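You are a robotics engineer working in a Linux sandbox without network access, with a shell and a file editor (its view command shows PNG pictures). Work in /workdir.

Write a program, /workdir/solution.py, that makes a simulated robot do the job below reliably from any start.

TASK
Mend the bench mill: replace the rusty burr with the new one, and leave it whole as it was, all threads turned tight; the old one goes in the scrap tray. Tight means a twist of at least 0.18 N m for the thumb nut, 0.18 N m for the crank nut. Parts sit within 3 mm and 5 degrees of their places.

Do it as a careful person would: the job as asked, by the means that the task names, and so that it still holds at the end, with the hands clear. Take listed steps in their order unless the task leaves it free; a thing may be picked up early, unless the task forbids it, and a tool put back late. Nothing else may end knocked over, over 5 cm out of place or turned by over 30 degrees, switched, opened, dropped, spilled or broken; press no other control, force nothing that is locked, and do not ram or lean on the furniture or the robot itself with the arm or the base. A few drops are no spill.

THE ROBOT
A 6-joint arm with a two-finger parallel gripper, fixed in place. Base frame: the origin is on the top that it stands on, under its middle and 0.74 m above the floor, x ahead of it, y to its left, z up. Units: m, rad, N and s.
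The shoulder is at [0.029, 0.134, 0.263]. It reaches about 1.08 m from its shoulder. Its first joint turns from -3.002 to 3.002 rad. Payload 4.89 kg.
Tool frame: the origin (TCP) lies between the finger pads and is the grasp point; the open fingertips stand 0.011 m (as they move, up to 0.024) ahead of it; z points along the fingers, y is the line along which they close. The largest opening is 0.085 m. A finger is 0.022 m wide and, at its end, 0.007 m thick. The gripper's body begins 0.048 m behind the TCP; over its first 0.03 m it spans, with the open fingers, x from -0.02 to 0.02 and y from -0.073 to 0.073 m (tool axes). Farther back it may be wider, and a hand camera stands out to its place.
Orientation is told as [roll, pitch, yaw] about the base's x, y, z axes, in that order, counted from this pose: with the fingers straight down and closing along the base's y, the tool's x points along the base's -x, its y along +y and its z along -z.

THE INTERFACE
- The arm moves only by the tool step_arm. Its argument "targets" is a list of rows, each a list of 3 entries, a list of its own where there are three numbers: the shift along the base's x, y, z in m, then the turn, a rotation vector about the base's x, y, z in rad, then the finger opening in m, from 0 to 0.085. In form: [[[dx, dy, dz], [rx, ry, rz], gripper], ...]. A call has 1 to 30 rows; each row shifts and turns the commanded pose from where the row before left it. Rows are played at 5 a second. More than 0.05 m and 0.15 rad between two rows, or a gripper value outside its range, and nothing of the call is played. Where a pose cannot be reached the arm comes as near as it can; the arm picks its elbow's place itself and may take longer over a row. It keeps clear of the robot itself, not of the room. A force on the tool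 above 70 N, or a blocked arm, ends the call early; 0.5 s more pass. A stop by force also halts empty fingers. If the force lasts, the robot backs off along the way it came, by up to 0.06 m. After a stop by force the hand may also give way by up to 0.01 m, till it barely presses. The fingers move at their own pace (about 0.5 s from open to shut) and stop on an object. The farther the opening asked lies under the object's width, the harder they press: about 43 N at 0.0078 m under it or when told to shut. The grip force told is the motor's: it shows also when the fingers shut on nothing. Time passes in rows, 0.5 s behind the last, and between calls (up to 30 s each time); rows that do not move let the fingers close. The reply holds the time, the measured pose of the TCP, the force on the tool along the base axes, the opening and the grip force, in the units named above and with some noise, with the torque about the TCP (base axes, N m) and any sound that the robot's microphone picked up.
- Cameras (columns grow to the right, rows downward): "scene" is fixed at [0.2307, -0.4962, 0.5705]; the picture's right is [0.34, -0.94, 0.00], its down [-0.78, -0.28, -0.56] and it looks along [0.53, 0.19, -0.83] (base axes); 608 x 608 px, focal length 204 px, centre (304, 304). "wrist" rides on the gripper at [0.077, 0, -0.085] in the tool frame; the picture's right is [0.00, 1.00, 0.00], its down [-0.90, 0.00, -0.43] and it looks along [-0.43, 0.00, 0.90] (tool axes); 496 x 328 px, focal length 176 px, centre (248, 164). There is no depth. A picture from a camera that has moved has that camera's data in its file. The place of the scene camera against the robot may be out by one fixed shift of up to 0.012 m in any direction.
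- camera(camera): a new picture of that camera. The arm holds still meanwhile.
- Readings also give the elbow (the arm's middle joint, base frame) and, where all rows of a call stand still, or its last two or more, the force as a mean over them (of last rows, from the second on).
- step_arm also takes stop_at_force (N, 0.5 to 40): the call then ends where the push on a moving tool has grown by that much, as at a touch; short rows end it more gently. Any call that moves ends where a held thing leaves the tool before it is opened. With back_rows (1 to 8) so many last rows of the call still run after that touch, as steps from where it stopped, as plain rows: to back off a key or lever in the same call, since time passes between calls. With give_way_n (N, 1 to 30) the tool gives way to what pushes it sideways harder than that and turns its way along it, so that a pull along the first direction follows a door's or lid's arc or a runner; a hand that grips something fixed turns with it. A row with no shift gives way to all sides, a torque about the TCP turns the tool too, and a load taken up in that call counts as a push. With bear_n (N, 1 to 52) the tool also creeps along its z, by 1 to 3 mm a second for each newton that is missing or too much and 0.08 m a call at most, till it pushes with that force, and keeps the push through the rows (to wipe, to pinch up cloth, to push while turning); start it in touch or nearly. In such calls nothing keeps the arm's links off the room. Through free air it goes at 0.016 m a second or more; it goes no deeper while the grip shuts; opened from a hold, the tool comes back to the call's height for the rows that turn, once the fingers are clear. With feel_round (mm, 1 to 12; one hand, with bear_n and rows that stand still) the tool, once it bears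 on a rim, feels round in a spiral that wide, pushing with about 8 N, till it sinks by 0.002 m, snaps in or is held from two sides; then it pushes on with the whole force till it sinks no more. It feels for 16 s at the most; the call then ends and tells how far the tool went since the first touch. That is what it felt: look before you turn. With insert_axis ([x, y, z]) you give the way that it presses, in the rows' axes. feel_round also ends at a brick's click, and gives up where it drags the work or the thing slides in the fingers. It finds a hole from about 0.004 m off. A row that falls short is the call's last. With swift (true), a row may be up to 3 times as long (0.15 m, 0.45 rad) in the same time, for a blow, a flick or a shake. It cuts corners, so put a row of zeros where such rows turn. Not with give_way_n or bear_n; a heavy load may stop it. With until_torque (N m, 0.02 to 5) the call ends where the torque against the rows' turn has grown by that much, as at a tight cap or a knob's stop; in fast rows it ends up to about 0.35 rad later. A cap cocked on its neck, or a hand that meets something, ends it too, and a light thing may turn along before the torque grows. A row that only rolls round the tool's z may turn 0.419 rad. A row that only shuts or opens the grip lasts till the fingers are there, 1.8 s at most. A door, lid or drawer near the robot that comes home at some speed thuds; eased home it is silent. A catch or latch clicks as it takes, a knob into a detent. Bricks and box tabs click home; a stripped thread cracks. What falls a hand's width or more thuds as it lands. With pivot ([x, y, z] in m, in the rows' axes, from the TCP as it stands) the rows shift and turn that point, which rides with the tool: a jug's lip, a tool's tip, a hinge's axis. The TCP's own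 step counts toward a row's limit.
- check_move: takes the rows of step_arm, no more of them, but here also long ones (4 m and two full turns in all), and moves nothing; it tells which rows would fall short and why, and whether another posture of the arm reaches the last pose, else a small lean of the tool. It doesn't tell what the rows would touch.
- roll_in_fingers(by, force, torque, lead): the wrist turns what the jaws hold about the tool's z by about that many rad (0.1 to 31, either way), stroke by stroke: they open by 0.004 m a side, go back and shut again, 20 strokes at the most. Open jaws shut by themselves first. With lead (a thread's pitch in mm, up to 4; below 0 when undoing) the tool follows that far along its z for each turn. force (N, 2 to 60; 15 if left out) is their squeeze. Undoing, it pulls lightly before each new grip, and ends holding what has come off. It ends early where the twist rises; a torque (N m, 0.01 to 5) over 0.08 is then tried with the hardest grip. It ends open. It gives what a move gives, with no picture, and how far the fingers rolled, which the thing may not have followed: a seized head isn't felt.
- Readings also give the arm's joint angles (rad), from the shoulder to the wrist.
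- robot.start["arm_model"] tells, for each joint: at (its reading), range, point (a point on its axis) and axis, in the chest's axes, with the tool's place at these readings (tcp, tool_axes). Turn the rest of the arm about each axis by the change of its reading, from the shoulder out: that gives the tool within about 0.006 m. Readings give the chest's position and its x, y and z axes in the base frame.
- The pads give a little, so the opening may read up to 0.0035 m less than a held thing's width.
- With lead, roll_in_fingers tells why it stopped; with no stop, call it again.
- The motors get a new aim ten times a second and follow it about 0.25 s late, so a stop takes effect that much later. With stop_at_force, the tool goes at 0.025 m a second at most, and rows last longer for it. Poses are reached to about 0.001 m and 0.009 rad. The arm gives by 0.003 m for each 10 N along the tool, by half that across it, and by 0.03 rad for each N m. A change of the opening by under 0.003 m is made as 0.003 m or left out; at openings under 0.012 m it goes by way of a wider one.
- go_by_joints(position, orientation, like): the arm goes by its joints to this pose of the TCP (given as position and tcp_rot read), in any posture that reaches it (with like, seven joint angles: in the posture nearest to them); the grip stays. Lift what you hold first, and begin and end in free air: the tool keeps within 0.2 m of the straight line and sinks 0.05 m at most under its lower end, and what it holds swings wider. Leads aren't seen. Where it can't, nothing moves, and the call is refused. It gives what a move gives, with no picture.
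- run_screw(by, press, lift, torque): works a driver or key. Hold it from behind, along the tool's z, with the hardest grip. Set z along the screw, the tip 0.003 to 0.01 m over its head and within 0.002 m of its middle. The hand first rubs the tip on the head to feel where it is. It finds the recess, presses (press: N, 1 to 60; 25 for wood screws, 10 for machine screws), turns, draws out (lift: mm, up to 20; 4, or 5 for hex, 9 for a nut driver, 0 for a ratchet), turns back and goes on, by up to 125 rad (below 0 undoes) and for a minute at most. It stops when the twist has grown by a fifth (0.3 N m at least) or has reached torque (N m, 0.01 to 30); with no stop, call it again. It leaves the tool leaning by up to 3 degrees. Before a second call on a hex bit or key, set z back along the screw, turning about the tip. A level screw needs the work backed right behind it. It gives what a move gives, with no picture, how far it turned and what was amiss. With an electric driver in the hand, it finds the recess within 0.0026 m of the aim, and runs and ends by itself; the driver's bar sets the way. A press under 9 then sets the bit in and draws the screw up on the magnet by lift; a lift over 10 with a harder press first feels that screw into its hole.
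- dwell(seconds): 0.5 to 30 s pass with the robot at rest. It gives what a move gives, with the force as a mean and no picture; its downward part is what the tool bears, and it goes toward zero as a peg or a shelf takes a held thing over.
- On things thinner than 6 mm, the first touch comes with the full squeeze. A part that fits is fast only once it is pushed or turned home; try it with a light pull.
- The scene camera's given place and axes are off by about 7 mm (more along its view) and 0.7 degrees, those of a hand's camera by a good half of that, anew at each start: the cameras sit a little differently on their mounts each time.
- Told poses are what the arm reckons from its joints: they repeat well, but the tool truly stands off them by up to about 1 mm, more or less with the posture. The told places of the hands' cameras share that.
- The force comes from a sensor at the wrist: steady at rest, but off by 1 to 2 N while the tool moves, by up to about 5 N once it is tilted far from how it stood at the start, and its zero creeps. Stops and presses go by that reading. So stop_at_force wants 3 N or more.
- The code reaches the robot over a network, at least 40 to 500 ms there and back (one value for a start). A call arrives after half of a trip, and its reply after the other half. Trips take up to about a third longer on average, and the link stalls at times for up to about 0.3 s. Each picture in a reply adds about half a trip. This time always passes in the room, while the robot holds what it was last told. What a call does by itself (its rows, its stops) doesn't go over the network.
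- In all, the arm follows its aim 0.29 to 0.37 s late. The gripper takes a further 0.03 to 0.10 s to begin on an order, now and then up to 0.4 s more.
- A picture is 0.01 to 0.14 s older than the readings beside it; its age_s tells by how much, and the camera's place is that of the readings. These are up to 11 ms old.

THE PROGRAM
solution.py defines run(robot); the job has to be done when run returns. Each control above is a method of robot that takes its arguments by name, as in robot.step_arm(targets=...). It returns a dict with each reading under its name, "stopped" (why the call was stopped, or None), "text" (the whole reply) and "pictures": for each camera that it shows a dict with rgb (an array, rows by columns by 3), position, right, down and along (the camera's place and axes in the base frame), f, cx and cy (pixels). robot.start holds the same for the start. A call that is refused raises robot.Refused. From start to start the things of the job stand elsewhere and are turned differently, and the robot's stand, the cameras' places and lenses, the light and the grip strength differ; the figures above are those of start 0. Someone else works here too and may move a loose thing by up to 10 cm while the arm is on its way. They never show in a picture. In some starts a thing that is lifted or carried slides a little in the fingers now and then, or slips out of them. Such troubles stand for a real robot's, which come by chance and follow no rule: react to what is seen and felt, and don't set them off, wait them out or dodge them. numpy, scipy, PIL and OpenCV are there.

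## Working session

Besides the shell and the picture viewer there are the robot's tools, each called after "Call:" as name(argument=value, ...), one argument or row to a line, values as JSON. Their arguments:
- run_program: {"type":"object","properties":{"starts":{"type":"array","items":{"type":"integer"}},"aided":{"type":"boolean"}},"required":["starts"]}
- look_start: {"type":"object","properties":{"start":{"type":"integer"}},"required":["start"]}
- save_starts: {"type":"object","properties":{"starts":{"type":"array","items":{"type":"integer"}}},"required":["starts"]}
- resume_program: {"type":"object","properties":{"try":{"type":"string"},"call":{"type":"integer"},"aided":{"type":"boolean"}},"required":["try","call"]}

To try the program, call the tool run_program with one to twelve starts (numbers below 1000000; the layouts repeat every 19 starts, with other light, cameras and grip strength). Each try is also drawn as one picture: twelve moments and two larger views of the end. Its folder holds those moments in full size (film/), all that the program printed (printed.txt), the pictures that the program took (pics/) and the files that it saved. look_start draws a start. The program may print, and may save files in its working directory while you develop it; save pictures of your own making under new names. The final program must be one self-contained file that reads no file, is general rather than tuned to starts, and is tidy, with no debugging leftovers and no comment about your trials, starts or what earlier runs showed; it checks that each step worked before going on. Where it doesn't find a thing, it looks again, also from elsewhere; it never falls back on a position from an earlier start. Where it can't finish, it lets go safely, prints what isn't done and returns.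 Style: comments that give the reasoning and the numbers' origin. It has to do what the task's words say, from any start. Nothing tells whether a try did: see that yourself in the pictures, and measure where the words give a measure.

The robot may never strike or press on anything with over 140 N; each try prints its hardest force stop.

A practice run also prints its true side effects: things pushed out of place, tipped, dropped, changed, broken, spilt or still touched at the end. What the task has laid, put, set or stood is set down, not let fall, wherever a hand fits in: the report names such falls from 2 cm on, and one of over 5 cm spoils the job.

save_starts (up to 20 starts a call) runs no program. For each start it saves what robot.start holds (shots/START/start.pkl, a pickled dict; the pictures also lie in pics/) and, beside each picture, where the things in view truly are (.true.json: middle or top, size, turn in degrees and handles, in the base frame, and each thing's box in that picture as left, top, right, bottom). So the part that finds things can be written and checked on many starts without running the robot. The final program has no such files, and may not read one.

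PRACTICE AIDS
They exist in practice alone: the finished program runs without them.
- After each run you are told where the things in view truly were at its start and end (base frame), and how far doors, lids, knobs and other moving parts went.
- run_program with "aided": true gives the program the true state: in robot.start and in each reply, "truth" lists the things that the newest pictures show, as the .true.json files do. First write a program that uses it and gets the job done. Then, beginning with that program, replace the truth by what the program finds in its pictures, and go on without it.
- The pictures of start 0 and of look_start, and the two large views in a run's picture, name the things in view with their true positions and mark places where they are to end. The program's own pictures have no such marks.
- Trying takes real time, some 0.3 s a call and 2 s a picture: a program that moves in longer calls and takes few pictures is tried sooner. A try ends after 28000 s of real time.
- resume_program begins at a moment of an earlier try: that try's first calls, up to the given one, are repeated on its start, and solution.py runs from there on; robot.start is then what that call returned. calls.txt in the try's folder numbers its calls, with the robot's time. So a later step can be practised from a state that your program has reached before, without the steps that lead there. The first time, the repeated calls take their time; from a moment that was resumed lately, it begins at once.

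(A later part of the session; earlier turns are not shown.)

```bash
cd /workdir && sed -n 1,430p sol/40_job.py
```

```text
# ---------------------------------------------------------------- the job

SURVEY = 0.45           # from this height a picture takes in a whole table
HOVER = 0.25            # the fingertips clear the crank's knob (0.191) by 35 mm
REACH = 0.78            # so far out from its first joint the arm still gets up to SURVEY
LEAN = 0.63             # the spindle stands 80 mm over the burr, so only a leaning palm gets past it
PITCH = 0.00125         # of all three threads
PADS = 15000            # N/m: how far the pads and the wrist give beyond what the TCP's reading shows
TIGHT = 0.3             # N m: 0.18 is asked; the rest covers the wrist sensor's error of about 0.03


def relative(pose, frame):
    """A pose as seen from another."""
    return np.append(placed(pose[:2] - frame[:2], (0, 0, -frame[2])), wrap(pose[2] - frame[2]))


def gap(a, b):
    """How far a point 70 mm out on a thing moves between two poses, at the most."""
    return np.linalg.norm(a[:2] - b[:2]) + 0.07 * abs(wrap(a[2] - b[2]))


class Job:
    def __init__(self, robot):
        self.arm = Arm(robot)
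        # The fingertips reach 24 mm past the TCP; `above` keeps them 2 to 3 mm over a part's foot.
        # A nut can rest on its head's and neck's edges, on its head's side, or upside down.
        nut = dict(width=0.025, above=0.0265, tilts=(50, 90, 180), handle=(0, 0, 0.011))
        self.crank_nut = Part("crank nut", CRANK_NUT, nut_marks("dark"), (0, 0, 0.166), stroke=1.5 * np.pi,
                              start=0.1733, **nut)
        self.crank = Part("crank", CRANK, CRANK_MARKS, (0, 0, 0.154), 0.023, 0.0265, facing=-np.pi / 2,
                          tilts=(86, -86), handle=(0, KNOB, 0.023))
        # Beside the hopper's bowl the fingers have room for a quarter turn.
        self.thumb_nuts = [Part("thumb nut", THUMB_NUT, nut_marks("brass"), (u, 0, 0.104), stroke=np.pi / 2,
                                start=0.1103, **nut) for u in (STUD, -STUD)]
        self.hopper = Part("hopper", HOPPER, HOPPER_MARKS, (0, 0, 0.098), 0.076, 0.049, facing=0.0)
        self.old_burr = Part("rusty burr", BURR, RUST_MARKS, (0, 0, 0.076), 0.05, 0.032, lean=LEAN)
        self.new_burr = Part("new burr", BURR, BURR_MARKS, (0, 0, 0.076), 0.05, 0.032, lean=LEAN)
        self.new_burr.where = "lost"
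        self.stack = [self.crank_nut, self.crank, *self.thumb_nuts, self.hopper]
        self.parts = self.stack + [self.old_burr, self.new_burr]
        self.mill = self.bench = self.tray = self.burr_yaw = None
        self.crowded = False    # whether something tall stands within the shoulder's sweep
        self.blocked = []       # places and tool yaws at which the hand met something on its way down
        self.swept = self.arm.swing(self.arm.position)      # the farthest that the first joint has turned right

    # ------------------------------------------------------------ what stands where

    def held(self):
        return next((part for part in self.parts if part.where == "hand"), None)

    def mill_solids(self, measured=()):
        """The mill as it stands now. Its body's edges are measured, and those of the parts named."""
        solids = POSTS + BODY
        for part in self.parts:
            if part.where == "mill":
                solids = [solid.moved(part.seat, measured=part in measured) for solid in part.solids] + solids
        return sorted(solids, key=lambda solid: -solid.top)

    def mill_marks(self):
        marks = list(DECK_MARKS)
        for part in (self.hopper, self.crank):
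            if part.where == "mill":
                marks += [(colour, points + part.seat) for colour, points in part.marks]
        return marks if len(marks) > 1 else marks + BARE_MARKS

    def heights(self, margin, mill=True, but=None):
        things = [(part.solids, part.pose) for part in self.parts if part.where == "table" and part is not but]
        return self.bench.heights(things + [(self.mill_solids(), self.mill)] * mill, margin)

    def floor_at(self, place):
        """The height of what a thing at this place would lie on; the mill's narrow foot does not count."""
        tops = [solid.top for solid in self.mill_solids() if solid is not BODY[1] and solid.covers(relative(place, self.mill))]
        return max(tops, default=TRAY.top * TRAY.covers(relative(place, self.tray)))

    def headroom(self, heights, position, yaw, lean, opening):
        """How far the hand could sink from this pose before it meets something."""
        points = from_tool(np.vstack(hand_shape(opening)), position, attitude(yaw, lean))
        return np.min(points[:, 2] - heights[self.bench.cells(points)])

    def overswing(self, place, yaw=0.0, lean=0.0):
        """How much farther the first joint turns for this pose than the thumb nuts need anyway.

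        The shoulder sticks out to the arm's left and sweeps the table behind it as the arm turns right.
        Reaching out past the mill tips the upper arm forward, which counts like 1 rad of turn for each m.
        """
        arm = self.arm
        needed = min(arm.swing(placed(nut.seat, self.mill)) for nut in self.thumb_nuts)
        beyond = np.linalg.norm(place[..., :2] - arm.pivot, axis=-1) - np.linalg.norm(self.mill[:2] - arm.pivot)
        return self.crowded * np.maximum(needed - arm.swing(place, yaw, lean) + np.maximum(beyond, 0), 0)

    # ------------------------------------------------------------ getting about

    def lose(self, part, how):
        part.where, part.pose = "lost", np.append(self.arm.position[:2], self.arm.yaw - part.turn)
        part.lie(0.0)
        raise Trouble(f"the {part.name} {how}")

    def balk(self, why):
        self.blocked.append((self.arm.aim[:2], self.arm.yaw))
        raise Trouble(why)

    def check_hold(self):
        part = self.held()
        if part and self.arm.width < part.least - 0.001:
            self.lose(part, "slipped out of the fingers")

    def go(self, *stations):
        # Where the shoulder sweeps new ground it goes slowly, so that a brush does not become a knock.
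        swing = self.arm.swing(*stations[-1])
        stopped = self.arm.move(*stations, pace=0.012 if swing < self.swept - 0.01 else 0.045)
        self.swept = min(self.swept, swing)
        self.check_hold()
        if stopped or np.linalg.norm(self.arm.position - stations[-1][0]) > 0.005:
            self.arm.resync()
            raise Trouble("the arm did not get to where it was sent")

    def go_height(self, z):
        self.go((np.append(self.arm.aim[:2], z), self.arm.yaw, self.arm.lean))

    def feel_to(self, z, force=4):
        touched = self.arm.feel_to(z, force)
        self.check_hold()
        return touched

    def clear_level(self, start, end):
        """The TCP's height that passes 15 mm over everything between two (x, y, yaw, lean)."""
        if not self.bench:
            return 0.0
        heights, part, level = self.heights(0.02), self.held(), 0.0
        for x, y, yaw, lean in np.linspace(start, end, 30):
            level = max(level, -self.headroom(heights, np.array([x, y, 0]), yaw, lean, WIDE))
            for solid in part.solids if part else ():
                under = heights[self.bench.cells(placed(solid.corners, (x, y, yaw - part.turn)))]
                level = max(level, under.max() + part.above)
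        return level + 0.015

    def travel(self, place, z, yaw, lean=0.0):
        """Up, across and down."""
        arm = self.arm
        level = max(self.clear_level((*arm.aim[:2], arm.yaw, arm.lean), (*place[:2], yaw, lean)),
                    min(max(z, arm.aim[2]), CRUISE))
        stations = [(np.append(arm.aim[:2], max(arm.aim[2], level)), arm.yaw, arm.lean),
                    (np.append(place[:2], max(z, level)), yaw, lean), (np.append(place[:2], z), yaw, lean)]
        wary = z < level - 0.005 and self.bench and self.bench.overhung(place)
        # The arm lags its aim, so a station is repeated to keep it from cutting that corner.
        self.go(*[station for station in stations[:2 if wary else 3] for _ in range(2)])
        if wary and self.feel_to(z, 5):
            self.balk("the hand met something on its way down")

    def look_at(self, place, z, side=0.0):
        """A picture of a place, taken from its left as the arm sees it, or from so much farther round."""
        bearing = np.arctan2(*(place[:2] - self.arm.pivot)[::-1]) + np.pi / 2 + side
        out = place[:2] + 0.3 * z * heading(bearing) - self.arm.pivot
        stand = self.arm.pivot + out * min(1, REACH / np.linalg.norm(out))
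        if not self.held():
            self.arm.grip = WIDE
        self.travel(stand, z, self.arm.wound(bearing + np.pi, stand))
        return self.arm.look()

    def lookouts(self, place):
        """Pictures of a place from ever more sides, each with how far round it to search."""
        for z, side, reach in ((0.3, 0, 0.16), (0.3, -1.3, 0.16), (SURVEY, 0, 0.5), (SURVEY, -1.3, 0.5), (SURVEY, 1.3, 0.5)):
            try:
                yield self.look_at(place, z, side), reach
            except Trouble:
                self.check_hold()

    # ------------------------------------------------------------ looking

    def spot_mill(self, view, near, reach):
        for score, pose in search(view, self.mill_marks(), near, reach, np.radians(np.arange(0, 360, 5)), 0.004):
            if self.mill is not None and self.crank.where != "mill":        # then both ends look alike
                pose[2] = self.mill[2] + wrap(pose[2] - self.mill[2], np.pi)
            pose, agreement = fit([view], self.mill_solids([self.hopper]), pose)
            if score > 0.55 and agreement > 0.5:
                return pose
        return None

    def survey(self):
        """Find the mill, calibrate the hand camera on it, and map the table round it."""
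        arm, views = self.arm, []
        arm.grip = WIDE
        for bearing in (0.0, -0.7, 0.7, -1.4, 1.4):
            stand = arm.pivot + 0.52 * heading(bearing)
            self.travel(stand, SURVEY, bearing)
            views.append(arm.look())
            self.mill = self.spot_mill(views[-1], stand, 0.55)
            if self.mill is not None:
                break
        else:
            raise Trouble("the mill is nowhere to be seen")
        # A look back from 45 degrees farther round shows what slopes away behind tall things.
        stand = placed(self.mill[:2] - arm.pivot, (*arm.pivot, np.pi / 4))
        self.travel(stand, SURVEY, arm.wound(np.arctan2(*(self.mill[:2] - stand)[::-1]), stand))
        views.append(arm.look())
        first = arm.wound(self.mill[2], self.mill, np.pi / 2) - 0.75 * np.pi
        self.travel(self.mill, SURVEY, first)
        close = [arm.look()]
        pose = self.spot_mill(close[0], self.mill, 0.15)
        if pose is None:
            raise Trouble("the mill is not where it seemed to be")
        self.travel(pose, HOVER, first)
        for quarter in range(4):
            if quarter:
                arm.play(arm.roll(np.pi / 2, WIDE) + [(STILL, STILL, WIDE)])
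            close.append(arm.look())
        arm.mount[:] = 0
        # An error of the camera's seat can put two opposite views 20 px apart.
        self.mill, agreement = fit(close, self.mill_solids([self.hopper]), pose, np.geomspace(20, 1.2, 13), True)
        if agreement < 0.7:
            raise Trouble("the pictures of the mill do not agree")
        bench = Bench(views, close, self.mill[:2])
        views += close
        bench.forget(BODY[1], self.mill)
        self.tray = search_all(views, TRAY_MARKS, self.mill, TRAY_YAWS)[1]
        # The white cup's wall mirrors the green top; only its mouth stands out.
        score, pose = search_all(views, CUP_MARKS, self.mill, [0])
        if score > 0.85:
            bench.fixed = bench.heights([([CUP], pose)], 0.0)
        self.bench = bench
        self.crowded = bench.fixed[bench.cells(lattice([0.24, 0.29], span(-0.2, 0.1), [0])[:, :2] + arm.pivot)].max() > 0.1
        # A true burr is a ring in the same place from every side.
        self.new_burr.pose = self.mill.copy()
        rings = [found for view in views for found in search(view, BURR_MARKS, self.mill, 0.6, [0], 0.002, 1)]
        rings = [(score, pose) for score, pose in rings if score > 0.75]
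        if rings:
            self.new_burr.pose = max(rings, key=lambda ring: sum(s for s, p in rings if gap(p, ring[1]) < 0.015))[1]
            self.new_burr.where = "table"
            bench.forget(BURR[1], self.new_burr.pose)

    def sightings(self, part, view, near, reach, level):
        """Scores and poses where a picture has the colours of a part lying at that level, its twin aside."""
        half = 90 if part is self.hopper else 180       # its ends look alike, so it keeps the nearer yaw
        yaws = [0] if part.facing is None else part.pose[2] + np.radians(np.arange(-half, half, 5))
        twins = [other for other in self.parts if other.name == part.name and other.where == "table" and other is not part]
        marks = [(colour, points + level * UP) for colour, points in part.marks]
        return [(score, pose) for score, pose in search(view, marks, near, reach, yaws, 0.002, 10)
                if score > 0.65 and self.bench.is_open(pose) and abs(self.floor_at(pose) - level) < 0.005
                and all(np.linalg.norm(pose[:2] - twin.pose[:2]) > 0.015 for twin in twins)]

    def spot(self, part, view):
        """The pose of a part that stands upright on the table near where it was last seen, or None."""
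        for _, pose in self.sightings(part, view, part.pose, 0.15, 0.0)[:3]:
            pose, agreement = best_fit([view], part.solids, around(pose, 0.003), (4, 3, 2, 1.5))
            if agreement > 0.72:
                return pose
        return None

    def examine(self, part, place):
        """Look at a place from three sides. Gives an (agreement, tilt, pose) for each way that the part may lie there."""
        arm, floor, views, readings = self.arm, self.floor_at(place), [], []
        yaws = arm.swing(place) + np.radians([-120, 0, 120])
        z = max(floor + 0.08, self.clear_level((*place[:2], yaws[0], 0), (*place[:2], yaws[-1], 0)))
        if not arm.reaches(np.append(place[:2], z), yaws[1], 0.0):
            return []
        try:
            for yaw in yaws:
                self.travel(place, z, yaw)
                views.append(arm.look())
        except Trouble:     # the hand cannot get there, but other places are still worth a look
            return []
        for tilt in part.tilts:
            part.lie(tilt)
            reach = 0.02 + (KNOB if part is self.crank else 0)
            found = [pose for view in views for _, pose in self.sightings(part, view, place, reach, floor)[:1]]
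            if found and part.facing is None:
                # A blob's errors cancel over the three sides, but it does not tell which way a nut points.
                found = [np.mean(found, 0) + turn * UP for turn in np.radians(np.arange(0, 360 if part.on_side else 1, 30))]
            if found:
                guesses = np.vstack([around(pose, 0.002) for pose in found])
                pose, agreement = best_fit(views, raised(part.solids, floor), guesses, (5, 3, 2, 1.5))
                if abs(self.floor_at(pose) - floor) < 0.005:
                    readings.append((agreement, tilt, pose))
        part.lie(0.0)
        return readings

    def candidates(self, part):
        """Places on the table, the mill's deck and the hopper's plate where a stray part may lie, each once."""
        tried = []
        for view, reach in self.lookouts(part.pose.copy()):
            found = []
            for tilt in part.tilts if part is self.crank else [0.0]:
                part.lie(tilt)
                found += self.sightings(part, view, part.pose, reach, 0.0)
                for level in (BODY[0].top, self.thumb_nuts[0].seat[2]):
                    found += self.sightings(part, view, self.mill, 0.1, level)
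            part.lie(0.0)
            fresh = [place for _, place in sorted(found, key=lambda sighting: -sighting[0])
                     if all(np.linalg.norm(place[:2] - old[:2]) > 0.015 for old in tried)]
            tried += fresh[:3]
            yield from fresh[:3]

    def find(self, part):
        """Set a stray part's pose and tilt. False if no way of lying fits well, as when it leans on something."""
        readings, sure = [], []
        for place in self.candidates(part):
            readings += self.examine(part, place)
            # Upright is the one reading that lets the job go on, so it needs the most proof.
            sure = [reading for reading in readings if reading[0] > (0.62 if reading[1] else 0.75)]
            if sure:
                break
        agreement, tilt, pose = max(sure or readings, key=lambda reading: reading[0], default=(0, 0, None))
        if agreement > 0.55:
            part.pose = pose
            part.lie(tilt)
            return bool(sure)
        if part.mill is not None and np.linalg.norm(part.pose[:2] - placed(part.seat, self.mill)[:2]) < 0.015:
            part.where = "mill"
            raise Trouble(f"the {part.name} lies nowhere loose, so it has dropped onto its post")
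        raise Trouble(f"the {part.name} is nowhere to be seen")

    def find_mill(self):
        for view, reach in self.lookouts(self.mill.copy()):
            pose = self.spot_mill(view, self.mill, reach)
            if pose is not None:
                self.mill = pose
                return
        raise Trouble("the mill is nowhere to be seen")

    def find_tray(self):
        for view, reach in self.lookouts(self.tray.copy()):
            score, pose = search(view, TRAY_MARKS, self.tray, reach, TRAY_YAWS, 0.004, 1)[0]
            if score > 0.75:
                self.tray = pose
                return view
        raise Trouble("the scrap tray is nowhere to be seen")

    def scrap_in_tray(self):
        """The rusty ring covers an eighth of the tray's floor or more, however it lies."""
        view = self.find_tray()
        rust = view.maps["copper"] * (1 - view.maps["red"])
        return np.mean(view.sample(rust, view.project(placed(TRAY_FLOOR, self.tray))[None]) > 0.5) > 0.05

    def see_between_fingers(self, part, guess, foot):
        """A part's pose as the gripping hand sees it."""
        pose, agreement = best_fit([self.arm.look()], raised(part.solids, foot), around(guess, 0.003), (7, 5, 3, 2, 1.5))
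        if agreement < 0.45 or np.linalg.norm(pose[:2] - guess[:2]) > 0.007:
            raise Trouble(f"the {part.name} is not between the fingers as it should be")
        if part.facing is None:
            pose[2] = guess[2]
        return pose

    # ------------------------------------------------------------ choosing grips and places

    def grip_point(self, part, place, yaw, foot=0.0):
        return np.append(place[:2] + part.aside * np.sin(part.lean) * heading(yaw), foot + part.above)

    def clearance(self, part, heights, place, yaw, foot=0.0):
        """The open hand's headroom at a part there."""
        return self.headroom(heights, self.grip_point(part, place, yaw, foot), yaw, part.lean, part.open)

    def cramped(self, part, heights, place, yaw):
        """Whether this is a nut that leaves the fingers no room to turn and grip it crosswise."""
        turns = (np.pi / 4, np.pi / 2) if part.stroke and not (part.tilt or part.lean) else ()
        return any(self.clearance(part, heights, place, yaw + turn) < -0.008 for turn in turns)

    def choose_grip(self, part, pose, foot=0.0, mill=True, stray=False):
        """The tool's yaw for a grip: clear of other things, and with the least swing of the shoulder.

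        A stray part may be taken from any side that it allows, upright or leaning; the part keeps that lean.
        The map errs on the high side, so as a last resort the hand may go by feel into what it shows as filled.
        """
        arm, options = self.arm, []
        if part.facing is None or stray and (part.tilt or part is self.hopper):
            # The last joint turns 175 degrees each way, and a nut's crosswise grip takes 90 of them.
            yaws = arm.swing(pose) + np.radians(np.arange(-150, 61 if part.stroke and not stray else 151, 10))
        else:
            yaws = [arm.wound(pose[2] + part.facing + half, pose) for half in (0, np.pi)]
        maps = {margin: self.heights(margin, mill, but=part) for margin in (0.03, 0.02, 0.01, 0.005, 0.0)}
        blocked = np.array([yaw for place, yaw in self.blocked if np.linalg.norm(place - pose[:2]) < 0.03])
        for lean in (0.0, LEAN / 2, -LEAN / 2, LEAN) if stray else (part.lean,):
            part.lean = lean
            for yaw in yaws:
                point = self.grip_point(part, pose, yaw, foot)
                if lean and not self.wrist_clear(maps[0.0], point, yaw, lean):
                    continue
                cost = (self.overswing(pose, yaw, lean) + 0.02 * abs(yaw - arm.yaw) + 0.2 * abs(lean)
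                        + 0.3 * part.on_side * abs(np.sin(yaw - pose[2]))       # across its axis the grip is firm
                        + np.sum(np.cos(yaw - blocked) ** 2))
                for margin, heights in maps.items():
                    overlap = -min(self.clearance(part, heights, pose, yaw, foot) + 0.002, 0)
                    tight = not stray and self.cramped(part, heights, pose, yaw) or not self.wrist_clear(heights, point, yaw, lean)
                    if overlap < 0.04:
                        options.append((cost + 50 * overlap + 0.5 * tight - 5 * margin, yaw, lean))
        for yaw, lean in dict.fromkeys(option[1:] for option in sorted(options)):
            part.lean = lean
            if arm.reaches(self.grip_point(part, pose, yaw, foot), yaw, lean):
                return yaw
        raise Trouble(f"the hand has no room at the {part.name}")

    def wrist_clear(self, heights, position, yaw, lean):
        points = self.arm.wrist_underside(position, yaw, lean)
        return np.all(points[:, 2] > heights[self.bench.cells(points)])

    def tipping_poses(self, part, pose, heights):
        """Two tool poses, to grip a tipped part and to set it down up to a quarter turn nearer upright, or None.

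        The hand leans by 50 degrees to one side and 40 to the other, where its camera comes near the table.
        """
        arm, height = self.arm, part.handle_height
        turn = min(abs(part.tilt), np.pi / 2)
        leans = 0.55 * turn, -0.45 * turn
        # The fingertips end just past the handle, shifted so that their lower corner clears the table.
        past = height / 4
        corner = height - past * np.cos(leans[0]) - 0.011 * np.sin(leans[0])
        offset = [min(corner - 0.0015, 0) / np.sin(leans[0]), 0, TIP - past]
        yaws = [pose[2] + np.pi * (part.tilt < 0)] if part.on_side else np.radians(np.arange(0, 360, 15))
        yaws = [arm.wound(yaw, pose) for yaw in yaws]
        for yaw in sorted(yaws, key=lambda yaw: max(self.overswing(pose, yaw, lean) for lean in leans)):
            poses = [(np.append(pose[:2], z) + attitude(yaw, lean).apply(offset), yaw, lean)
                     for z, lean in zip((height, max(height, 0.013)), leans)]
            if (all(self.wrist_clear(heights, *end) and self.headroom(heights, *end, part.open) > -0.004 for end in poses)
                    and all(arm.reaches(*end) for end in poses)):
                return poses
        return None

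    def free_spot(self, part):
        """A bare place nearby for the held part, with room to take it up again, and the tool's yaw there."""
        arm, bench = self.arm, self.bench
        heights = self.heights(0.02)
        room = bench.depth(bench.bare & (heights == 0))
        places = bench.places[room[bench.cells(bench.places)] > 0.03]
        places = places[np.linalg.norm(places - arm.pivot, axis=1) < REACH]
        if self.new_burr.where == "table":      # the leaning hand needs more room round that
            places = places[np.linalg.norm(places - self.new_burr.pose[:2], axis=1) > 0.14]
        # Near the table's edge, a part that slips would be lost.
        cost = (np.linalg.norm(places - arm.aim[:2], axis=1) + 2 * self.overswing(places) + 1.5 * bench.overhung(places)
                + 2 * np.maximum(0.14 - bench.to_edge[bench.cells(places)], 0))
        corners = np.vstack([solid.corners for solid in part.solids])
```

```bash
cd /workdir && sed -n 431,860p sol/40_job.py
```

```text
        for place in places[np.argsort(cost)]:
            yaws = arm.swing(place) + np.radians(np.arange(-120, 61 if part.stroke and not part.tilt else 121, 30))
            for yaw in sorted(yaws, key=lambda yaw: abs(yaw - arm.yaw) + 9 * self.overswing(place, yaw, part.lean)):
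                pose = np.append(place, yaw - part.turn)
                if (room[bench.cells(placed(corners, pose))].min() > 0.015
                        and self.clearance(part, heights, place, yaw) > -0.008 and not self.cramped(part, heights, place, yaw)
                        and self.wrist_clear(heights, self.grip_point(part, place, yaw), yaw, part.lean)
                        and (not part.tilt or self.tipping_poses(part, pose, heights))
                        and arm.reaches(self.grip_point(part, place, yaw), yaw, part.lean)):
                    return place, yaw
        raise Trouble(f"there is no room to put the {part.name} down")

    # ------------------------------------------------------------ picking up and setting down

    def grasp(self, part):
        self.arm.jaws(part.shut)
        if not part.least <= self.arm.width <= part.width + 0.004:
            self.lose(part, "is not where the fingers shut")

    def lower_fingers(self, part, foot, slack=0.003):
        """Down round a part by feel, in case it has been moved since it was seen."""
        if self.feel_to(foot + part.above) and self.arm.position[2] > foot + part.above + slack:
            self.balk(f"the fingers met something on the way down to the {part.name}")

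    def take(self, part, yaw, floor=0.0, slack=0.003):
        """Grip a part that lies at its known pose."""
        self.arm.grip = part.open
        point = self.grip_point(part, part.pose, yaw, floor)
        self.travel(point, point[2] + 0.05, yaw, part.lean)
        part.where = "lost"     # unless the grip succeeds
        self.lower_fingers(part, floor, slack)
        self.grasp(part)
        part.where, part.turn = "hand", self.arm.yaw - part.pose[2]

    def pick(self, part):
        """Take up a part from the table, after a close look at where it is now."""
        arm = self.arm
        for _ in range(4):
            self.retrieve(part)
            yaw = self.choose_grip(part, part.pose)
            arm.grip = WIDE if part.lean else min(part.open + 0.01, WIDE)
            self.travel(self.grip_point(part, part.pose, yaw), part.above + 0.06, yaw, part.lean)
            expected, pose = part.pose, self.spot(part, arm.look())
            part.pose = expected if pose is None else pose
            turned = 0.0 if part.facing is None else wrap(part.pose[2] + part.facing - yaw, np.pi)
            if pose is None or np.linalg.norm(pose[:2] - expected[:2]) > 0.008 or abs(turned) > 0.15:
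                part.where = "lost"
                continue
            self.take(part, yaw + turned)
            if not self.cramped(part, self.heights(0.0), pose, yaw):
                break
            self.park(part)
        else:
            raise Trouble(f"the {part.name} does not stay in its place")
        if part.stroke:     # flat pads centre a thing one way only, so a nut is gripped crosswise too
            arm.play([(STILL, STILL, part.open)] + arm.roll(np.pi / 2, part.open))
            self.grasp(part)

    def set_down(self, part, place, yaw, floor=0.0):
        """Lower the held part until it rests, and only then let go."""
        arm = self.arm
        point = self.grip_point(part, place, yaw, floor)
        self.travel(point, point[2] + 0.045, yaw, part.lean)
        # A part may have slid in the fingers by up to the pads' overlap with it.
        if not self.feel_to(floor, 3) or arm.position[2] > point[2] + 0.018:
            self.bench.places = self.bench.places[np.linalg.norm(self.bench.places - place[:2], axis=1) > 0.06]
            self.balk(f"the place for the {part.name} is not clear")
        arm.jaws(part.open)
        part.where, part.pose = "lost" if part.tilt else "table", np.append(place[:2], arm.yaw - part.turn)
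        part.lie(0.0)
        self.go_height(point[2] + 0.05)

    def park(self, part):
        self.set_down(part, *self.free_spot(part))

    def tip_over(self, part, first, last):
        """Grip a tipped part with the hand leaning one way, and set it down leaning the other."""
        arm, lift = self.arm, 0.04 * UP
        arm.grip = part.open
        self.travel(first[0], first[0][2] + lift[2], *first[1:])
        self.feel_to(first[0][2])
        self.grasp(part)
        self.go((first[0] + lift, *first[1:]), (last[0] + lift, *last[1:]))
        self.feel_to(0.01, 3)
        arm.jaws(part.open)
        self.go_height(arm.aim[2] + lift[2])

    def retrieve(self, part):
        """Get a lost part to stand upright on the table, with nothing high within 70 mm."""
        for _ in range(8):
            if part.where != "lost":
                return
            sure, floor = self.find(part), self.floor_at(part.pose)
            poses = sure and part.tilt and not floor and self.tipping_poses(part, part.pose, self.heights(0.01))
            if poses:
                self.tip_over(part, *poses)
            elif not sure or part.tilt or floor or self.heights(0.07)[self.bench.cells(part.pose)] > 0.05:
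                # The fingers may come to rest on the mill's foot, 10 mm up, and still get a grip.
                self.take(part, self.choose_grip(part, part.pose, floor, stray=True), floor, 0.012)
                self.park(part)
            else:
                part.where = "table"
        raise Trouble(f"the {part.name} does not stay upright")

    # ------------------------------------------------------------ work at the mill

    def seat_yaw(self, part):
        """The tool's yaw at a part's seat; for a nut, the middle of its strokes."""
        if part.lean:
            if self.burr_yaw is None:
                self.burr_yaw = self.choose_grip(part, self.mill, part.seat[2], mill=False) - self.mill[2]
            return self.arm.wound(self.mill[2] + self.burr_yaw, self.mill)
        period = np.pi / 4 if part is self.crank_nut else np.pi     # the nuts have eight flats
        return self.arm.wound(self.mill[2] + (part.facing or 0.0), placed(part.seat, self.mill), period)

    def hover(self, part):
        """Measure the mill from over a part's seat, with an empty hand.

        The same view serves when the part comes off and goes on, so its errors cancel.
        """
        arm = self.arm
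        for _ in range(4):
            yaw = self.seat_yaw(part)
            arm.grip = WIDE
            self.travel(placed(part.seat, self.mill), HOVER, yaw, part.lean)
            pose, agreement = fit([arm.look()], self.mill_solids(), self.mill, (4, 3, 2, 1.5))
            if agreement < 0.6:
                self.find_mill()
                continue
            moved, self.mill = gap(pose, self.mill), pose
            if moved < 0.006:
                if part.mill is None or gap(pose, part.mill) > 0.0008:      # less than that is noise
                    part.mill = pose
                return yaw
        raise Trouble("the mill does not stay in its place")

    def reach_in(self, part, yaw):
        """Put the open fingers round a part that sits on the mill."""
        self.arm.grip = part.open
        point = self.grip_point(part, placed(part.seat, part.mill), yaw)
        self.go((np.append(point[:2], HOVER), yaw, part.lean))
        self.lower_fingers(part, part.seat[2])

    def lift_off(self, part):
        """Draw a part straight up off its post, stopping if it catches."""
        clear = (0.118 if part in self.thumb_nuts else 0.18) + part.above
        if self.feel_to(min(clear, self.arm.aim[2] + 0.03), 14):
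            part.where = "mill"
            raise Trouble(f"the {part.name} does not come off")
        self.go_height(clear + 0.01)

    def feel_axis(self, nut, low):
        """Centre the hand on a nut: jaws that shut off-centre are pushed sideways."""
        arm = self.arm
        for _ in range(3):
            worst = 0.0
            for yaw in (low + np.pi / 2, low):
                arm.play([(STILL, STILL, nut.open)] + arm.roll(yaw - arm.yaw + 1e-6, nut.open))
                free = arm.force
                self.grasp(nut)
                closing = np.append(heading(yaw + np.pi / 2), 0)
                push = (arm.force - free) @ closing
                axis = arm.position + closing * push / PADS
                worst = max(worst, abs(push))
                arm.play([(STILL, STILL, nut.open), (closing * ((axis - arm.aim) @ closing), STILL, nut.open)])
            if worst < 4:
                break
        nut.seat[:2] = relative(arm.aim, nut.mill)[:2]

    def regrip(self, nut, yaw, z):
        """Rows that open, turn back to a yaw at a height, and shut again."""
        arm, loose = self.arm, nut.width + 0.008
        return ([(STILL, STILL, loose), ((z - arm.aim[2]) * UP, STILL, loose)] + arm.roll(yaw - arm.yaw + 1e-6, loose)
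                + [(STILL, STILL, loose), (STILL, STILL, nut.shut)])

    def on_thread(self, nut, zero):
        """Whether a gripped nut holds against a 3 mm lift, which then takes 5 to 8 N."""
        self.arm.play([(0.003 * UP, STILL, nut.shut)])
        return self.arm.force[2] - zero < -3

    def unscrew(self, nut, low):
        arm = self.arm
        zero, lead = arm.force[2], PITCH * nut.stroke / (2 * np.pi)
        for stroke in range(int(12 * 2 * np.pi / nut.stroke)):      # twelve turns would clear any stud
            z = min(nut.seat[2] + stroke * lead, nut.start + 0.002) + nut.above
            stopped = arm.play(self.regrip(nut, low, z) + [(lead / 2 * UP, STILL, nut.shut)]
                               + arm.roll(nut.stroke, nut.shut) + [(lead / 2 * UP, STILL, nut.shut)])
            if stopped or abs(arm.width - nut.width) > 0.004:
                raise Trouble(f"the fingers lost the {nut.name}")
            if not self.on_thread(nut, zero) and not self.feel_to(arm.aim[2] + 0.006, 6):
                return
        raise Trouble(f"the {nut.name} does not come undone")

    def insert(self, part, point, yaw, foot):
        """Lower the held part at a point until its foot is at that height, feeling round if it catches."""
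        arm, depth, slack = self.arm, foot + part.above, 0.002
        self.travel(point, arm.aim[2], yaw, part.lean)
        for offset in [np.zeros(2)] + [0.0012 * heading(yaw + turn) for turn in (0, np.pi, np.pi / 2, -np.pi / 2)]:
            if offset.any():
                self.go_height(arm.position[2] + 0.005)
                self.go((np.append(point[:2] + offset, arm.aim[2]), yaw, part.lean))
            if not self.feel_to(depth - 0.005) or arm.position[2] < depth - 0.004:
                break
            if arm.position[2] > depth + slack and not part.lean:
                arm.play([(STILL, STILL, part.shut)] * 3, bear_n=6, feel_round=3)
                self.check_hold()
            if abs(arm.position[2] - depth) <= slack:
                return
        raise Trouble(f"the {part.name} does not go home")

    def screw_down(self, nut, high):
        """Run a nut down its thread until it resists, and tighten it."""
        arm = self.arm
        lead, foot, turns = PITCH * nut.stroke / (2 * np.pi), arm.aim[2] - nut.above, 0.0
        while turns < 10:
            engaged = nut.where == "mill"
            arm.play(self.regrip(nut, high, foot + nut.above)[:-1])
            zero_force, zero_twist = arm.force[2], arm.twist
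            # Until the thread has taken, the nut is pressed down by 1 mm, about 3 N.
            stopped = arm.play([(STILL, STILL, nut.shut), (-(lead / 2 if engaged else 0.001) * UP, STILL, nut.shut)]
                               + arm.roll(-nut.stroke, nut.shut, 0.3), until_torque=0.1)
            if abs(arm.width - nut.width) > 0.004:
                self.check_hold()
                raise Trouble(f"the fingers lost the {nut.name}")
            turns += (high - arm.yaw) / (2 * np.pi)
            if stopped and self.tighten(nut, high, zero_twist):
                nut.where = "mill"
                if turns < 4:       # from the thread's start to the seat is over five turns
                    raise Trouble(f"the {nut.name} jams on its thread")
                return
            if engaged:
                foot = max(foot - lead, nut.seat[2])
            elif self.on_thread(nut, zero_force):
                nut.where, turns = "mill", nut.stroke / (2 * np.pi)
            elif turns > 2.5:
                break
        raise Trouble(f"the {nut.name} does not run down its thread")

    def tighten(self, nut, high, zero):
        """Turn on in small steps; on its seat the twist grows by about 0.03 N m with each. True once tight."""
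        arm = self.arm
        for _ in range(40):
            if arm.yaw < high - nut.stroke:
                arm.play(self.regrip(nut, high, nut.seat[2] + nut.above)[:-1])
                zero = arm.twist
                self.grasp(nut)
            arm.play([(STILL, -0.05 * UP, nut.shut)])
            if arm.twist - zero > TIGHT:
                arm.jaws(nut.shut)
                if arm.twist - zero > TIGHT - 0.04:     # a second reading rules out a chance peak
                    return True
        return False

    def release(self, part):
        self.arm.jaws(part.open)
        part.where = "mill"
        self.go_height(HOVER)

    # ------------------------------------------------------------ the steps

    def take_off(self, part):
        """Get a part off the mill and onto the table; the rusty burr stays in the hand."""
        arm = self.arm
        if part.where == "mill":
            yaw = self.hover(part)
            if part.stroke:
                low = yaw - part.stroke / 2
                self.reach_in(part, low + np.pi / 2)
                self.feel_axis(part, low)
                self.unscrew(part, low)
            else:
                self.reach_in(part, yaw)
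                if part.home is None and part is not self.crank:    # that sags once its nut is off
                    seat = np.append(placed(part.seat, part.mill)[:2], part.mill[2])
                    part.home = relative(self.see_between_fingers(part, seat, part.seat[2]), part.mill)
                self.grasp(part)
            part.where, part.turn = "hand", arm.yaw - part.mill[2]
            self.lift_off(part)
        if part.where == "hand" and part is not self.old_burr:
            self.park(part)
        self.retrieve(part)

    def scrap(self, burr):
        if self.scrap_in_tray() and burr.where in ("tray", "lost"):
            burr.where = "tray"
            return
        if burr.where == "tray":
            burr.where = "lost"
        self.take_off(burr)
        if burr.where != "hand":
            self.pick(burr)
        self.set_down(burr, self.tray, self.choose_grip(burr, self.tray, 0.03), TRAY.top)
        burr.where = "tray"
        if not self.scrap_in_tray():
            raise Trouble("the rusty burr is not in the tray")

    def put_on(self, part):
        arm = self.arm
        self.take_off(part)     # a try that failed may have left it askew on the mill
        yaw = self.hover(part)
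        self.pick(part)
        goal = np.append(placed(part.home[:2], part.mill), part.mill[2] + part.home[2])
        if part.facing is not None:
            yaw = arm.wound(goal[2] + part.turn, goal)
        self.travel(self.grip_point(part, goal, yaw), 0.195 + part.above, yaw, part.lean)
        seen = self.see_between_fingers(part, goal, arm.position[2] - part.above)
        point = arm.position[:2] + goal[:2] - seen[:2]
        yaw += wrap(arm.rotation.as_euler("xyz")[2] - arm.yaw) + wrap(goal[2] - seen[2])
        self.insert(part, point, yaw, part.seat[2])
        self.release(part)

    def screw_on(self, nut):
        arm = self.arm
        self.take_off(nut)      # after a failed try the thread is begun afresh
        high = self.hover(nut) + nut.stroke / 2
        axis = placed(nut.seat, nut.mill)[:2]
        self.pick(nut)
        self.travel(axis, nut.start + nut.above + 0.022, high)
        seen = self.see_between_fingers(nut, np.append(axis, 0), arm.position[2] - nut.above)
        if np.linalg.norm(seen[:2] - arm.position[:2]) > 0.002:
            raise Trouble(f"the {nut.name} has slid off the hand's axis")
        self.insert(nut, axis, high, nut.start)
        if np.linalg.norm(arm.position[:2] - axis) > 0.0012:
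            self.feel_axis(nut, high - np.pi / 2)
        self.screw_down(nut, high)
        self.release(nut)

    def crank_error(self):
        """How far the crank stands turned from where it was, seen along its arm."""
        self.hover(self.crank)
        guesses = self.crank.mill + np.radians([0, -5, 5, -10, 10])[:, None] * UP
        pose, _ = best_fit([self.arm.look()], raised(CRANK, self.crank.seat[2]), guesses, (4, 3, 2, 1.5))
        return wrap(pose[2] - self.crank.mill[2])

    def fit_crank(self):
        """Tightening drags the crank along, so it is set ahead by that much; 5 degrees are allowed."""
        self.crank.home = np.append(self.crank_nut.seat[:2], np.radians(1.5))
        for attempt, limit in enumerate(np.radians([3, 3.5, 4, 4.5, 4.5])):
            if attempt:
                self.persist(self.take_off, self.crank_nut)
            self.persist(self.put_on, self.crank)
            self.persist(self.screw_on, self.crank_nut)
            error = self.persist(self.crank_error)
            if abs(error) < limit:
                return
            self.crank.home[2] -= error / 3      # the drag varies from try to try
        raise Trouble("the crank does not stay in its old direction")

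    def recover(self):
        """Get the hand up and empty, whatever state a step left it in."""
        arm, part = self.arm, self.held()
        arm.resync()
        if not part:
            arm.jaws(min(arm.width + 0.014, WIDE))
        if arm.aim[2] < HOVER - 0.005:
            self.feel_to(arm.aim[2] + 0.03, 15)
            self.go_height(max(arm.aim[2], HOVER))
        if part:
            self.park(part)

    def persist(self, step, *parts):
        """Try a step up to eight times. Each try starts from what is seen then."""
        for attempt in range(8):
            try:
                if attempt:
                    self.recover()
                return step(*parts)
            except (Trouble, self.arm.robot.Refused) as trouble:
                print(f"Trouble: {trouble}.")
        raise Trouble("eight tries at a step failed")

    def strip(self):
        """Take the stack off. A part that is lost may lie under the hopper, so the rest comes off first."""
        for part in self.stack:
            try:
                self.persist(self.take_off, part)
            except Trouble:
                if part.where != "lost":
                    raise
        for part in self.stack:
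            self.persist(self.take_off, part)

    def rebuild(self):
        self.persist(self.scrap, self.old_burr)
        self.new_burr.mill, self.new_burr.home = self.old_burr.mill, self.old_burr.home
        self.persist(self.put_on, self.new_burr)
        self.persist(self.put_on, self.hopper)
        for nut in self.thumb_nuts[::-1]:
            self.persist(self.screw_on, nut)
        self.fit_crank()
        self.persist(self.scrap, self.old_burr)     # a last look that it is still there

    def mend(self):
        self.persist(self.survey)
        self.strip()
        try:
            self.rebuild()
        except Trouble:     # something may have fallen into the works
            self.persist(self.recover)
            self.strip()
            self.rebuild()

    def withdraw(self):
        """Leave the hand empty and high up, with the shoulder swung back from the table."""
        if self.held():
            self.recover()
        self.travel(self.arm.pivot + [0.52, 0], SURVEY, 0.0)

    def undone(self):
        wanted = [(part, "tray" if part is self.old_burr else "mill") for part in self.parts]
        return ", ".join(f"{part.name}: {part.where}, not {place}" for part, place in wanted if part.where != place)


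def run(robot):
    job = Job(robot)
    try:
        job.mend()
        print("The mill has its new burr and is whole again; the rusty burr is in the tray.")
    except Trouble as trouble:
        print(f"The job is not done: {trouble}. {job.undone()}")
    try:
        job.persist(job.withdraw)
    except Trouble:
        print("The hand could not be taken clear.")
```

```bash
cd /workdir && cat dev/build.sh dev/trace.py dev/inject.py dev/exp.py dev/sum.sh dev/tv.sh dev/ed.py dev/lib.py
```

```text
#!/bin/bash
cd /workdir; cat sol/[0-8]*.py > solution.py; [ "$1" = final ] || cat dev/trace.py >> solution.py; python3 -m py_compile solution.py && wc -l solution.py

# ---- development tracing only
import pickle as _pk, functools as _ft, sys as _sys
np.set_printoptions(precision=4, suppress=True, linewidth=250)
_LOG=open('trace.txt','w'); _J={'seen':set()}
def _w(*a): print(*a,file=_LOG,flush=True)
def _stack():
    f=_sys._getframe(2); n=[]
    while f:
        if f.f_code.co_name in Job.__dict__: n.append(f.f_code.co_name)
        f=f.f_back
    return '<'.join(n[:2])
class _Spy:
    def __init__(s,r): s.r=r; s.start=r.start; s.Refused=r.Refused; s.n=0
    def __getattr__(s,k):
        fn=getattr(s.r,k)
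        def call(**kw):
            s.n+=1; r=fn(**kw)
            if k=='camera':
                r['pictures']['wrist']['n']=s.n
                _pk.dump(dict(r,arm={a:b for a,b in _J['job'].arm.now.items() if a not in('pictures','truth')},mount=_J['job'].arm.mount.copy(),eye=(_J['job'].arm.eye[0],_J['job'].arm.eye[1].as_rotvec())),open('p%04d.pkl'%s.n,'wb'))
                t=r.get('truth') or []; t=t['things'] if isinstance(t,dict) else t
                ch=[(o['name'],o.get('centre'),o.get('yaw'),o.get('tilt')) for o in t]
                new=[c for c in ch if str(c) not in _J.setdefault('seen',set())]; _J['seen'].update(map(str,ch))
                _w('#%d PIC'%s.n,_stack(),*new)
            elif k=='step_arm':
                _w('#%d %.1f'%(s.n,r['time_s']),_stack(),np.array(r['position'])*1e3,r['tcp_rot'],'F',r['contact_force'],'Mz',r['moment'][2],'w',r['width'],'j1',r['joint angles'][0],
                   ' '.join(a for a in kw if a!='targets'),(r['stopped'] or '')[:90],r.get('sound',''),r.get('the tool went since the first touch',''))
            return r
        return call
_fit=fit
def fit(views,solids,pose,*a,**k):
    p,q=_fit(views,solids,pose,*a,**k); S=np.array([1e3,1e3,57.2958]); _w('   fit',_stack(),(np.array(pose)*S).round(1),'->',(p*S).round(2),'%.2f'%q,(views[0].mount*1e3).round(1) if len(views)>1 else ''); return p,q
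_search=search
def search(*a,**k):
    f=_search(*a,**k); _w('   search',_stack(),[(round(float(s),2),(p*[1e3,1e3,57.3]).round().tolist()) for s,p in f[:2]]); return f
_init=Job.__init__
def _i(s,r): _J['job']=s; _init(s,r)
Job.__init__=_i
_persist=Job.persist
def _p(s,step,*parts):
    _w('==',step.__name__,*[p.name for p in parts]); _pk.dump({k:v for k,v in s.__dict__.items() if k!='arm'}|{'mount':s.arm.mount},open('state%04d.pkl'%s.arm.robot.n,'wb')) if False else None
    return _persist(s,step,*parts)
Job.persist=_p
_ti=Trouble.__init__
def _t(s,*a): _w('!! TROUBLE',*a); _ti(s,*a)
Trouble.__init__=_t
_run=run
def run(robot):
    _run(_Spy(robot)); print('sim end', _J['job'].arm.now['time_s'])

# ---- development only: drop parts on purpose, once each, to exercise the recovery
_done=set()
def _drop(s,part,key):
    if (id(part),key) in _done or (part.name,key) not in _DROPS: return
    _done.add((id(part),key)); _w('** DROP',part.name,key)
    s.arm.play([(STILL,STILL,part.open)]*3+[(STILL,STILL,part.shut)]); s.check_hold()
_gh=Job.go_height
def _lift(s,part):
    clear=(0.118 if part in s.thumb_nuts else 0.18)+part.above
    if (id(part),'lift') not in _done and (part.name,'lift') in _DROPS and part is not s.thumb_nuts[1]:
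        s.feel_to(s.arm.aim[2]+0.028,14); _drop(s,part,'lift')
    return _lo(s,part)
_lo=Job.lift_off; Job.lift_off=_lift
_ins=Job.insert
def _insert(s,part,*a):
    if part is not s.thumb_nuts[1]: _drop(s,part,'over')
    return _ins(s,part,*a)
Job.insert=_insert

# ---- development only: drop parts at a slant and retrieve them
_cam=_Spy.__getattr__
def _truth(s,name):
    t=s.arm.robot.r.camera(camera='wrist').get('truth') or []; t=t['things'] if isinstance(t,dict) else t
    return [(o['centre'],o['yaw'],o['tilt']) for o in t if o['name']==name and o['centre'][2]<0.3]
_NAMES={'crank':'mill crank','hopper':'copper hopper'}
_ex=Job.examine
def _examine(s,part,place,floor):
    _J['fits']=[]; ok=_ex(s,part,place,floor)
    _w('@@ examine #%d'%s.arm.robot.n,part.name,'floor',floor,ok,'tilt %d'%np.degrees(part.tilt),(part.pose*[1e3,1e3,57.3]).round(1),_J['fits'],'truth',_truth(s,_NAMES.get(part.name,part.name)))
    return ok
Job.examine=_examine
_bf=best_fit
def best_fit(views,solids,guesses,reaches):
    global fit
    keep,fit=fit,_fit
    r=_bf(views,solids,guesses,reaches); fit=keep; _J.setdefault('fits',[]).append(round(r[1],2)); _w('   best_fit',_stack(),(r[0]*[1e3,1e3,57.3]).round(1),round(r[1],2)); return r
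def _throw(s,part,z,lean,place=None):
    s.persist(s.pick,part) if part.where!='hand' else None
    if place is None: place=s.arm.aim[:2].copy()
    s.travel(place,z,s.arm.wound(s.arm.swing(place)+1.57,place),lean); _w('@@ throw',part.name,z,lean)
    s.arm.jaws(0.05); s.arm.jaws(0.05)
    try: s.lose(part,'thrown')
    except Trouble: pass
    s.go_height(max(s.arm.aim[2],0.25)); s.persist(s.take_off,part)
def _pick(s,part):
    if part.where!='table': s.retrieve(part)
    s.pick(part)
def run(robot):
    s=Job(_Spy(robot)); s.persist(s.survey)
    for part,throws in zip(s.stack,_THROWS):
        s.persist(s.take_off,part)
        for z,lean,at in throws:
            try: _throw(s,part,z,lean,None if at is None else placed(np.array(at),s.mill))
            except Trouble as t:
                _w('@@ FAILED',t); break
#!/bin/bash
# per-run digest: troubles, insert outcomes, tightening
for r in "$@"; do echo "--- $r"; python3 - "$r" <<'P'
import re,sys
L=open(f'/workdir/runs/{sys.argv[1]}/trace.txt').read().split('\n'); out=[]; step=None
def flush():
    if step: out.append(f"{step[0]}:{step[1]}"+(" "+" ".join(step[2]) if step[2] else ""))
for i,l in enumerate(L,1):
    if l.startswith('=='): flush(); step=[i,l[3:].replace('take_off','-').replace('put_on','+').replace('screw_on','+').replace(' ',''),[]]; continue
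    if l.startswith('!!'): step[2].append(f'[{i}: {l[11:]}]')
    elif 'feel_round' in l: step[2].append('FR')
    elif 'go<insert' in l: step[2].append('RETRY')
    elif 'passed its limit' in l: step[2].append(f'FORCE@{i}')
    elif 'release<' in l:
        m=re.search(r'Mz (\S+)',L[i-2])
        if 'tighten' in L[i-2]: step[2].append('Mz'+m[1])
    elif 'fit crank_error' in l and 'fit crank_error' not in L[i]: pass
flush(); print(' | '.join(o for o in out if ' ' in o or o is out[-1]))
P
done
#!/bin/bash
# compact trace view: run from to
sed -n "$2,$3p" /workdir/runs/$1/trace.txt | sed -e 's/  */ /g' -e 's/, /,/g' -e 's/\[ /[/g' -e 's/ \]/]/g' -e 's/ j1 [-0-9.]*//' -e 's/stopped in row \([0-9]*\): /STOP\1 /' -e 's/; the.*//' | cut -c1-${4:-175}
def sub(p,*pairs):
    s=open(p).read()
    for a,b in pairs:
        assert s.count(a)==1,(p,a,s.count(a)); s=s.replace(a,b)
    open(p,'w').write(s)
def between(p,a,b,new):
    s=open(p).read(); i=s.index(a); j=s.index(b,i) if b else len(s); open(p,'w').write(s[:i]+new+s[j:])
import sys; sys.path.insert(0,'/workdir/dev')
from data import *
import glob
for f in sorted(glob.glob('/workdir/sol/[0-8]*.py')): exec(compile(open(f).read(),f,'exec'))
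np.set_printoptions(precision=2,suppress=True,linewidth=220)
def overlay(view,solids,pose,scale=4,box=None):
    im=cv2.resize(np.clip(view.image,0,255).astype(np.uint8),None,fx=scale,fy=scale,interpolation=cv2.INTER_CUBIC)[...,::-1].copy()
    allp=[]
    for i,pts,px,ac in visible_edges(view,solids,pose):
        seen,st=nearest_edges(view,px,ac,1.5); allp.append(px)
        for a,b,s in zip(px,seen,st):
            cv2.circle(im,tuple(np.round((a+.5)*scale-.5).astype(int)),1,(0,0,255),-1)
            if s>.1: cv2.circle(im,tuple(np.round((b+.5)*scale-.5).astype(int)),0,(255,255,0),-1)
    if box:
        c=(np.vstack(allp).min(0)+np.vstack(allp).max(0))/2*scale; im=cv2.getRectSubPix(im,box,tuple(map(float,c)))
    return im
def covers_from(pic,w=0.085):
    # tool frame from the nominal mount
    A=np.array([pic['right'],pic['down'],pic['along']]).T; M=np.array([[0,1,0],[-.902,0,-.431],[-.431,0,.902]]).T
    R=A@M.T; p=np.array(pic['position'])-R@[0.077,0,-0.085]
    tip=np.interp(w,[0.026,0.05,0.076,0.085],[0.0237,0.0208,0.0142,0.0107])
    out=[]
    for s in(-1,1):
        out.append(np.vstack([lattice([-.012,.012],[s*w/2,s*(w/2+.009)],[tip]),lattice([-.02,.02],[s*(w/2-.004),s*(w/2+.032)],[tip-.05]),lattice([-.02,.02],[s*.01,s*.07],[-.08])])@R.T+p)
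    out.append(lattice([-.02,.025],[-.04,.04],[-.048,-.08])@R.T+p)
    return out
def pk(run,n):
    d=pickle.load(open(f'/workdir/runs/{run}/p{n:04d}.pkl','rb')); a=d['arm']
    hand=[from_tool(p,np.array(a['position']),Rotation.from_euler('xyz',a['tcp_rot'])) for p in hand_shape(a['width'])[:3]]
    R=Rotation.from_euler('xyz',a['tcp_rot'])
    if 'eye' not in d:
        p0=pickle.load(open(f'/workdir/runs/{run}/p0002.pkl','rb')); q=p0['pictures']['wrist']; R0=Rotation.from_euler('xyz',p0['arm']['tcp_rot'])
        d['eye']=(R0.inv().apply(np.array(q['position'])-p0['arm']['position']),(R0.inv()*Rotation.from_matrix(np.array([q['right'],q['down'],q['along']]).T)).as_rotvec())
    v=View(d['pictures']['wrist'],a['position']+R.apply(d['eye'][0]),(R*Rotation.from_rotvec(d['eye'][1])).as_matrix(),d['mount'],hand); t=d.get('truth') or []; t=t['things'] if isinstance(t,dict) else t
    v.truth=t; v.arm=a; v.raw=np.asarray(d['pictures']['wrist']['rgb'],np.uint8); return v
def zoom(v,centre,size,scale,pts=()):
    c=v.project(np.array(centre,float)); M=np.array([[scale,0,size[0]/2-c[0]*scale],[0,scale,size[1]/2-c[1]*scale]])
    im=cv2.warpAffine(v.raw,M,size,flags=cv2.INTER_CUBIC)[...,::-1].copy()
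    for k,P in enumerate(pts):
        for p in v.project(np.array(P,float)): cv2.circle(im,tuple(np.round(M@[*p,1]).astype(int)),1,[(0,0,255),(0,255,0),(255,255,0),(255,0,255)][k%4],-1)
    return im
def grid(ims,cols,out='/tmp/m.png'):
    ims=list(ims)+[ims[0]*0]*(-len(ims)%cols); cv2.imwrite(out,np.vstack([np.hstack(ims[i:i+cols]) for i in range(0,len(ims),cols)]))
import re
def job(run):
    T=open(f'/workdir/runs/{run}/trace.txt').read()
    ns=[int(x) for x in re.findall(r'#(\d+) PIC survey',T)]; nxt=int(re.search(r'#(\d+) PIC hover',T)[1])
    views=[pk(run,n) for n in ns]; m=pk(run,nxt).mount
    for v in views: v.mount=m
    class A(_Arm):
        def __init__(s,r): s.pivot=np.array([0.06,0.0]); s.aim=np.array([.5,-.3,.3]); s.yaw=s.lean=0; s.now={'position':[.6,.26,.35]}
        def reaches(s,*a): return True
    global Arm; Arm=A
    j=Job(None); p=[float(x) for x in re.findall(r'fit survey.*-> \[([^\]]*)\]',T)[-1].split()]
    j.mill=np.array([p[0]/1e3,p[1]/1e3,np.radians(p[2])])
    j.bench=Bench(views[:-5],views[-5:],j.mill[:2]); j.bench.forget(BODY[1],j.mill); j.views=views; b=j.bench; j.crowded=b.fixed[b.cells(lattice([0.24,0.29],span(-0.2,0.1),[0])[:,:2]+j.arm.pivot)].max()>0.1
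    j.tray=search_all(views, TRAY_MARKS, j.mill, TRAY_YAWS)[1]
    return j
_Arm=Arm
def showmap(j,H,pts=(),s=5):
    im=cv2.resize(cv2.applyColorMap((H/0.3*255).astype(np.uint8),cv2.COLORMAP_JET),None,fx=s,fy=s,interpolation=0)
    for p in pts:
        c=((np.array(p[:2])-j.bench.corner)/Bench.CELL+.5)*s; cv2.circle(im,(int(c[1]),int(c[0])),2,(255,255,255),-1)
    return im[::-1,::-1]
```

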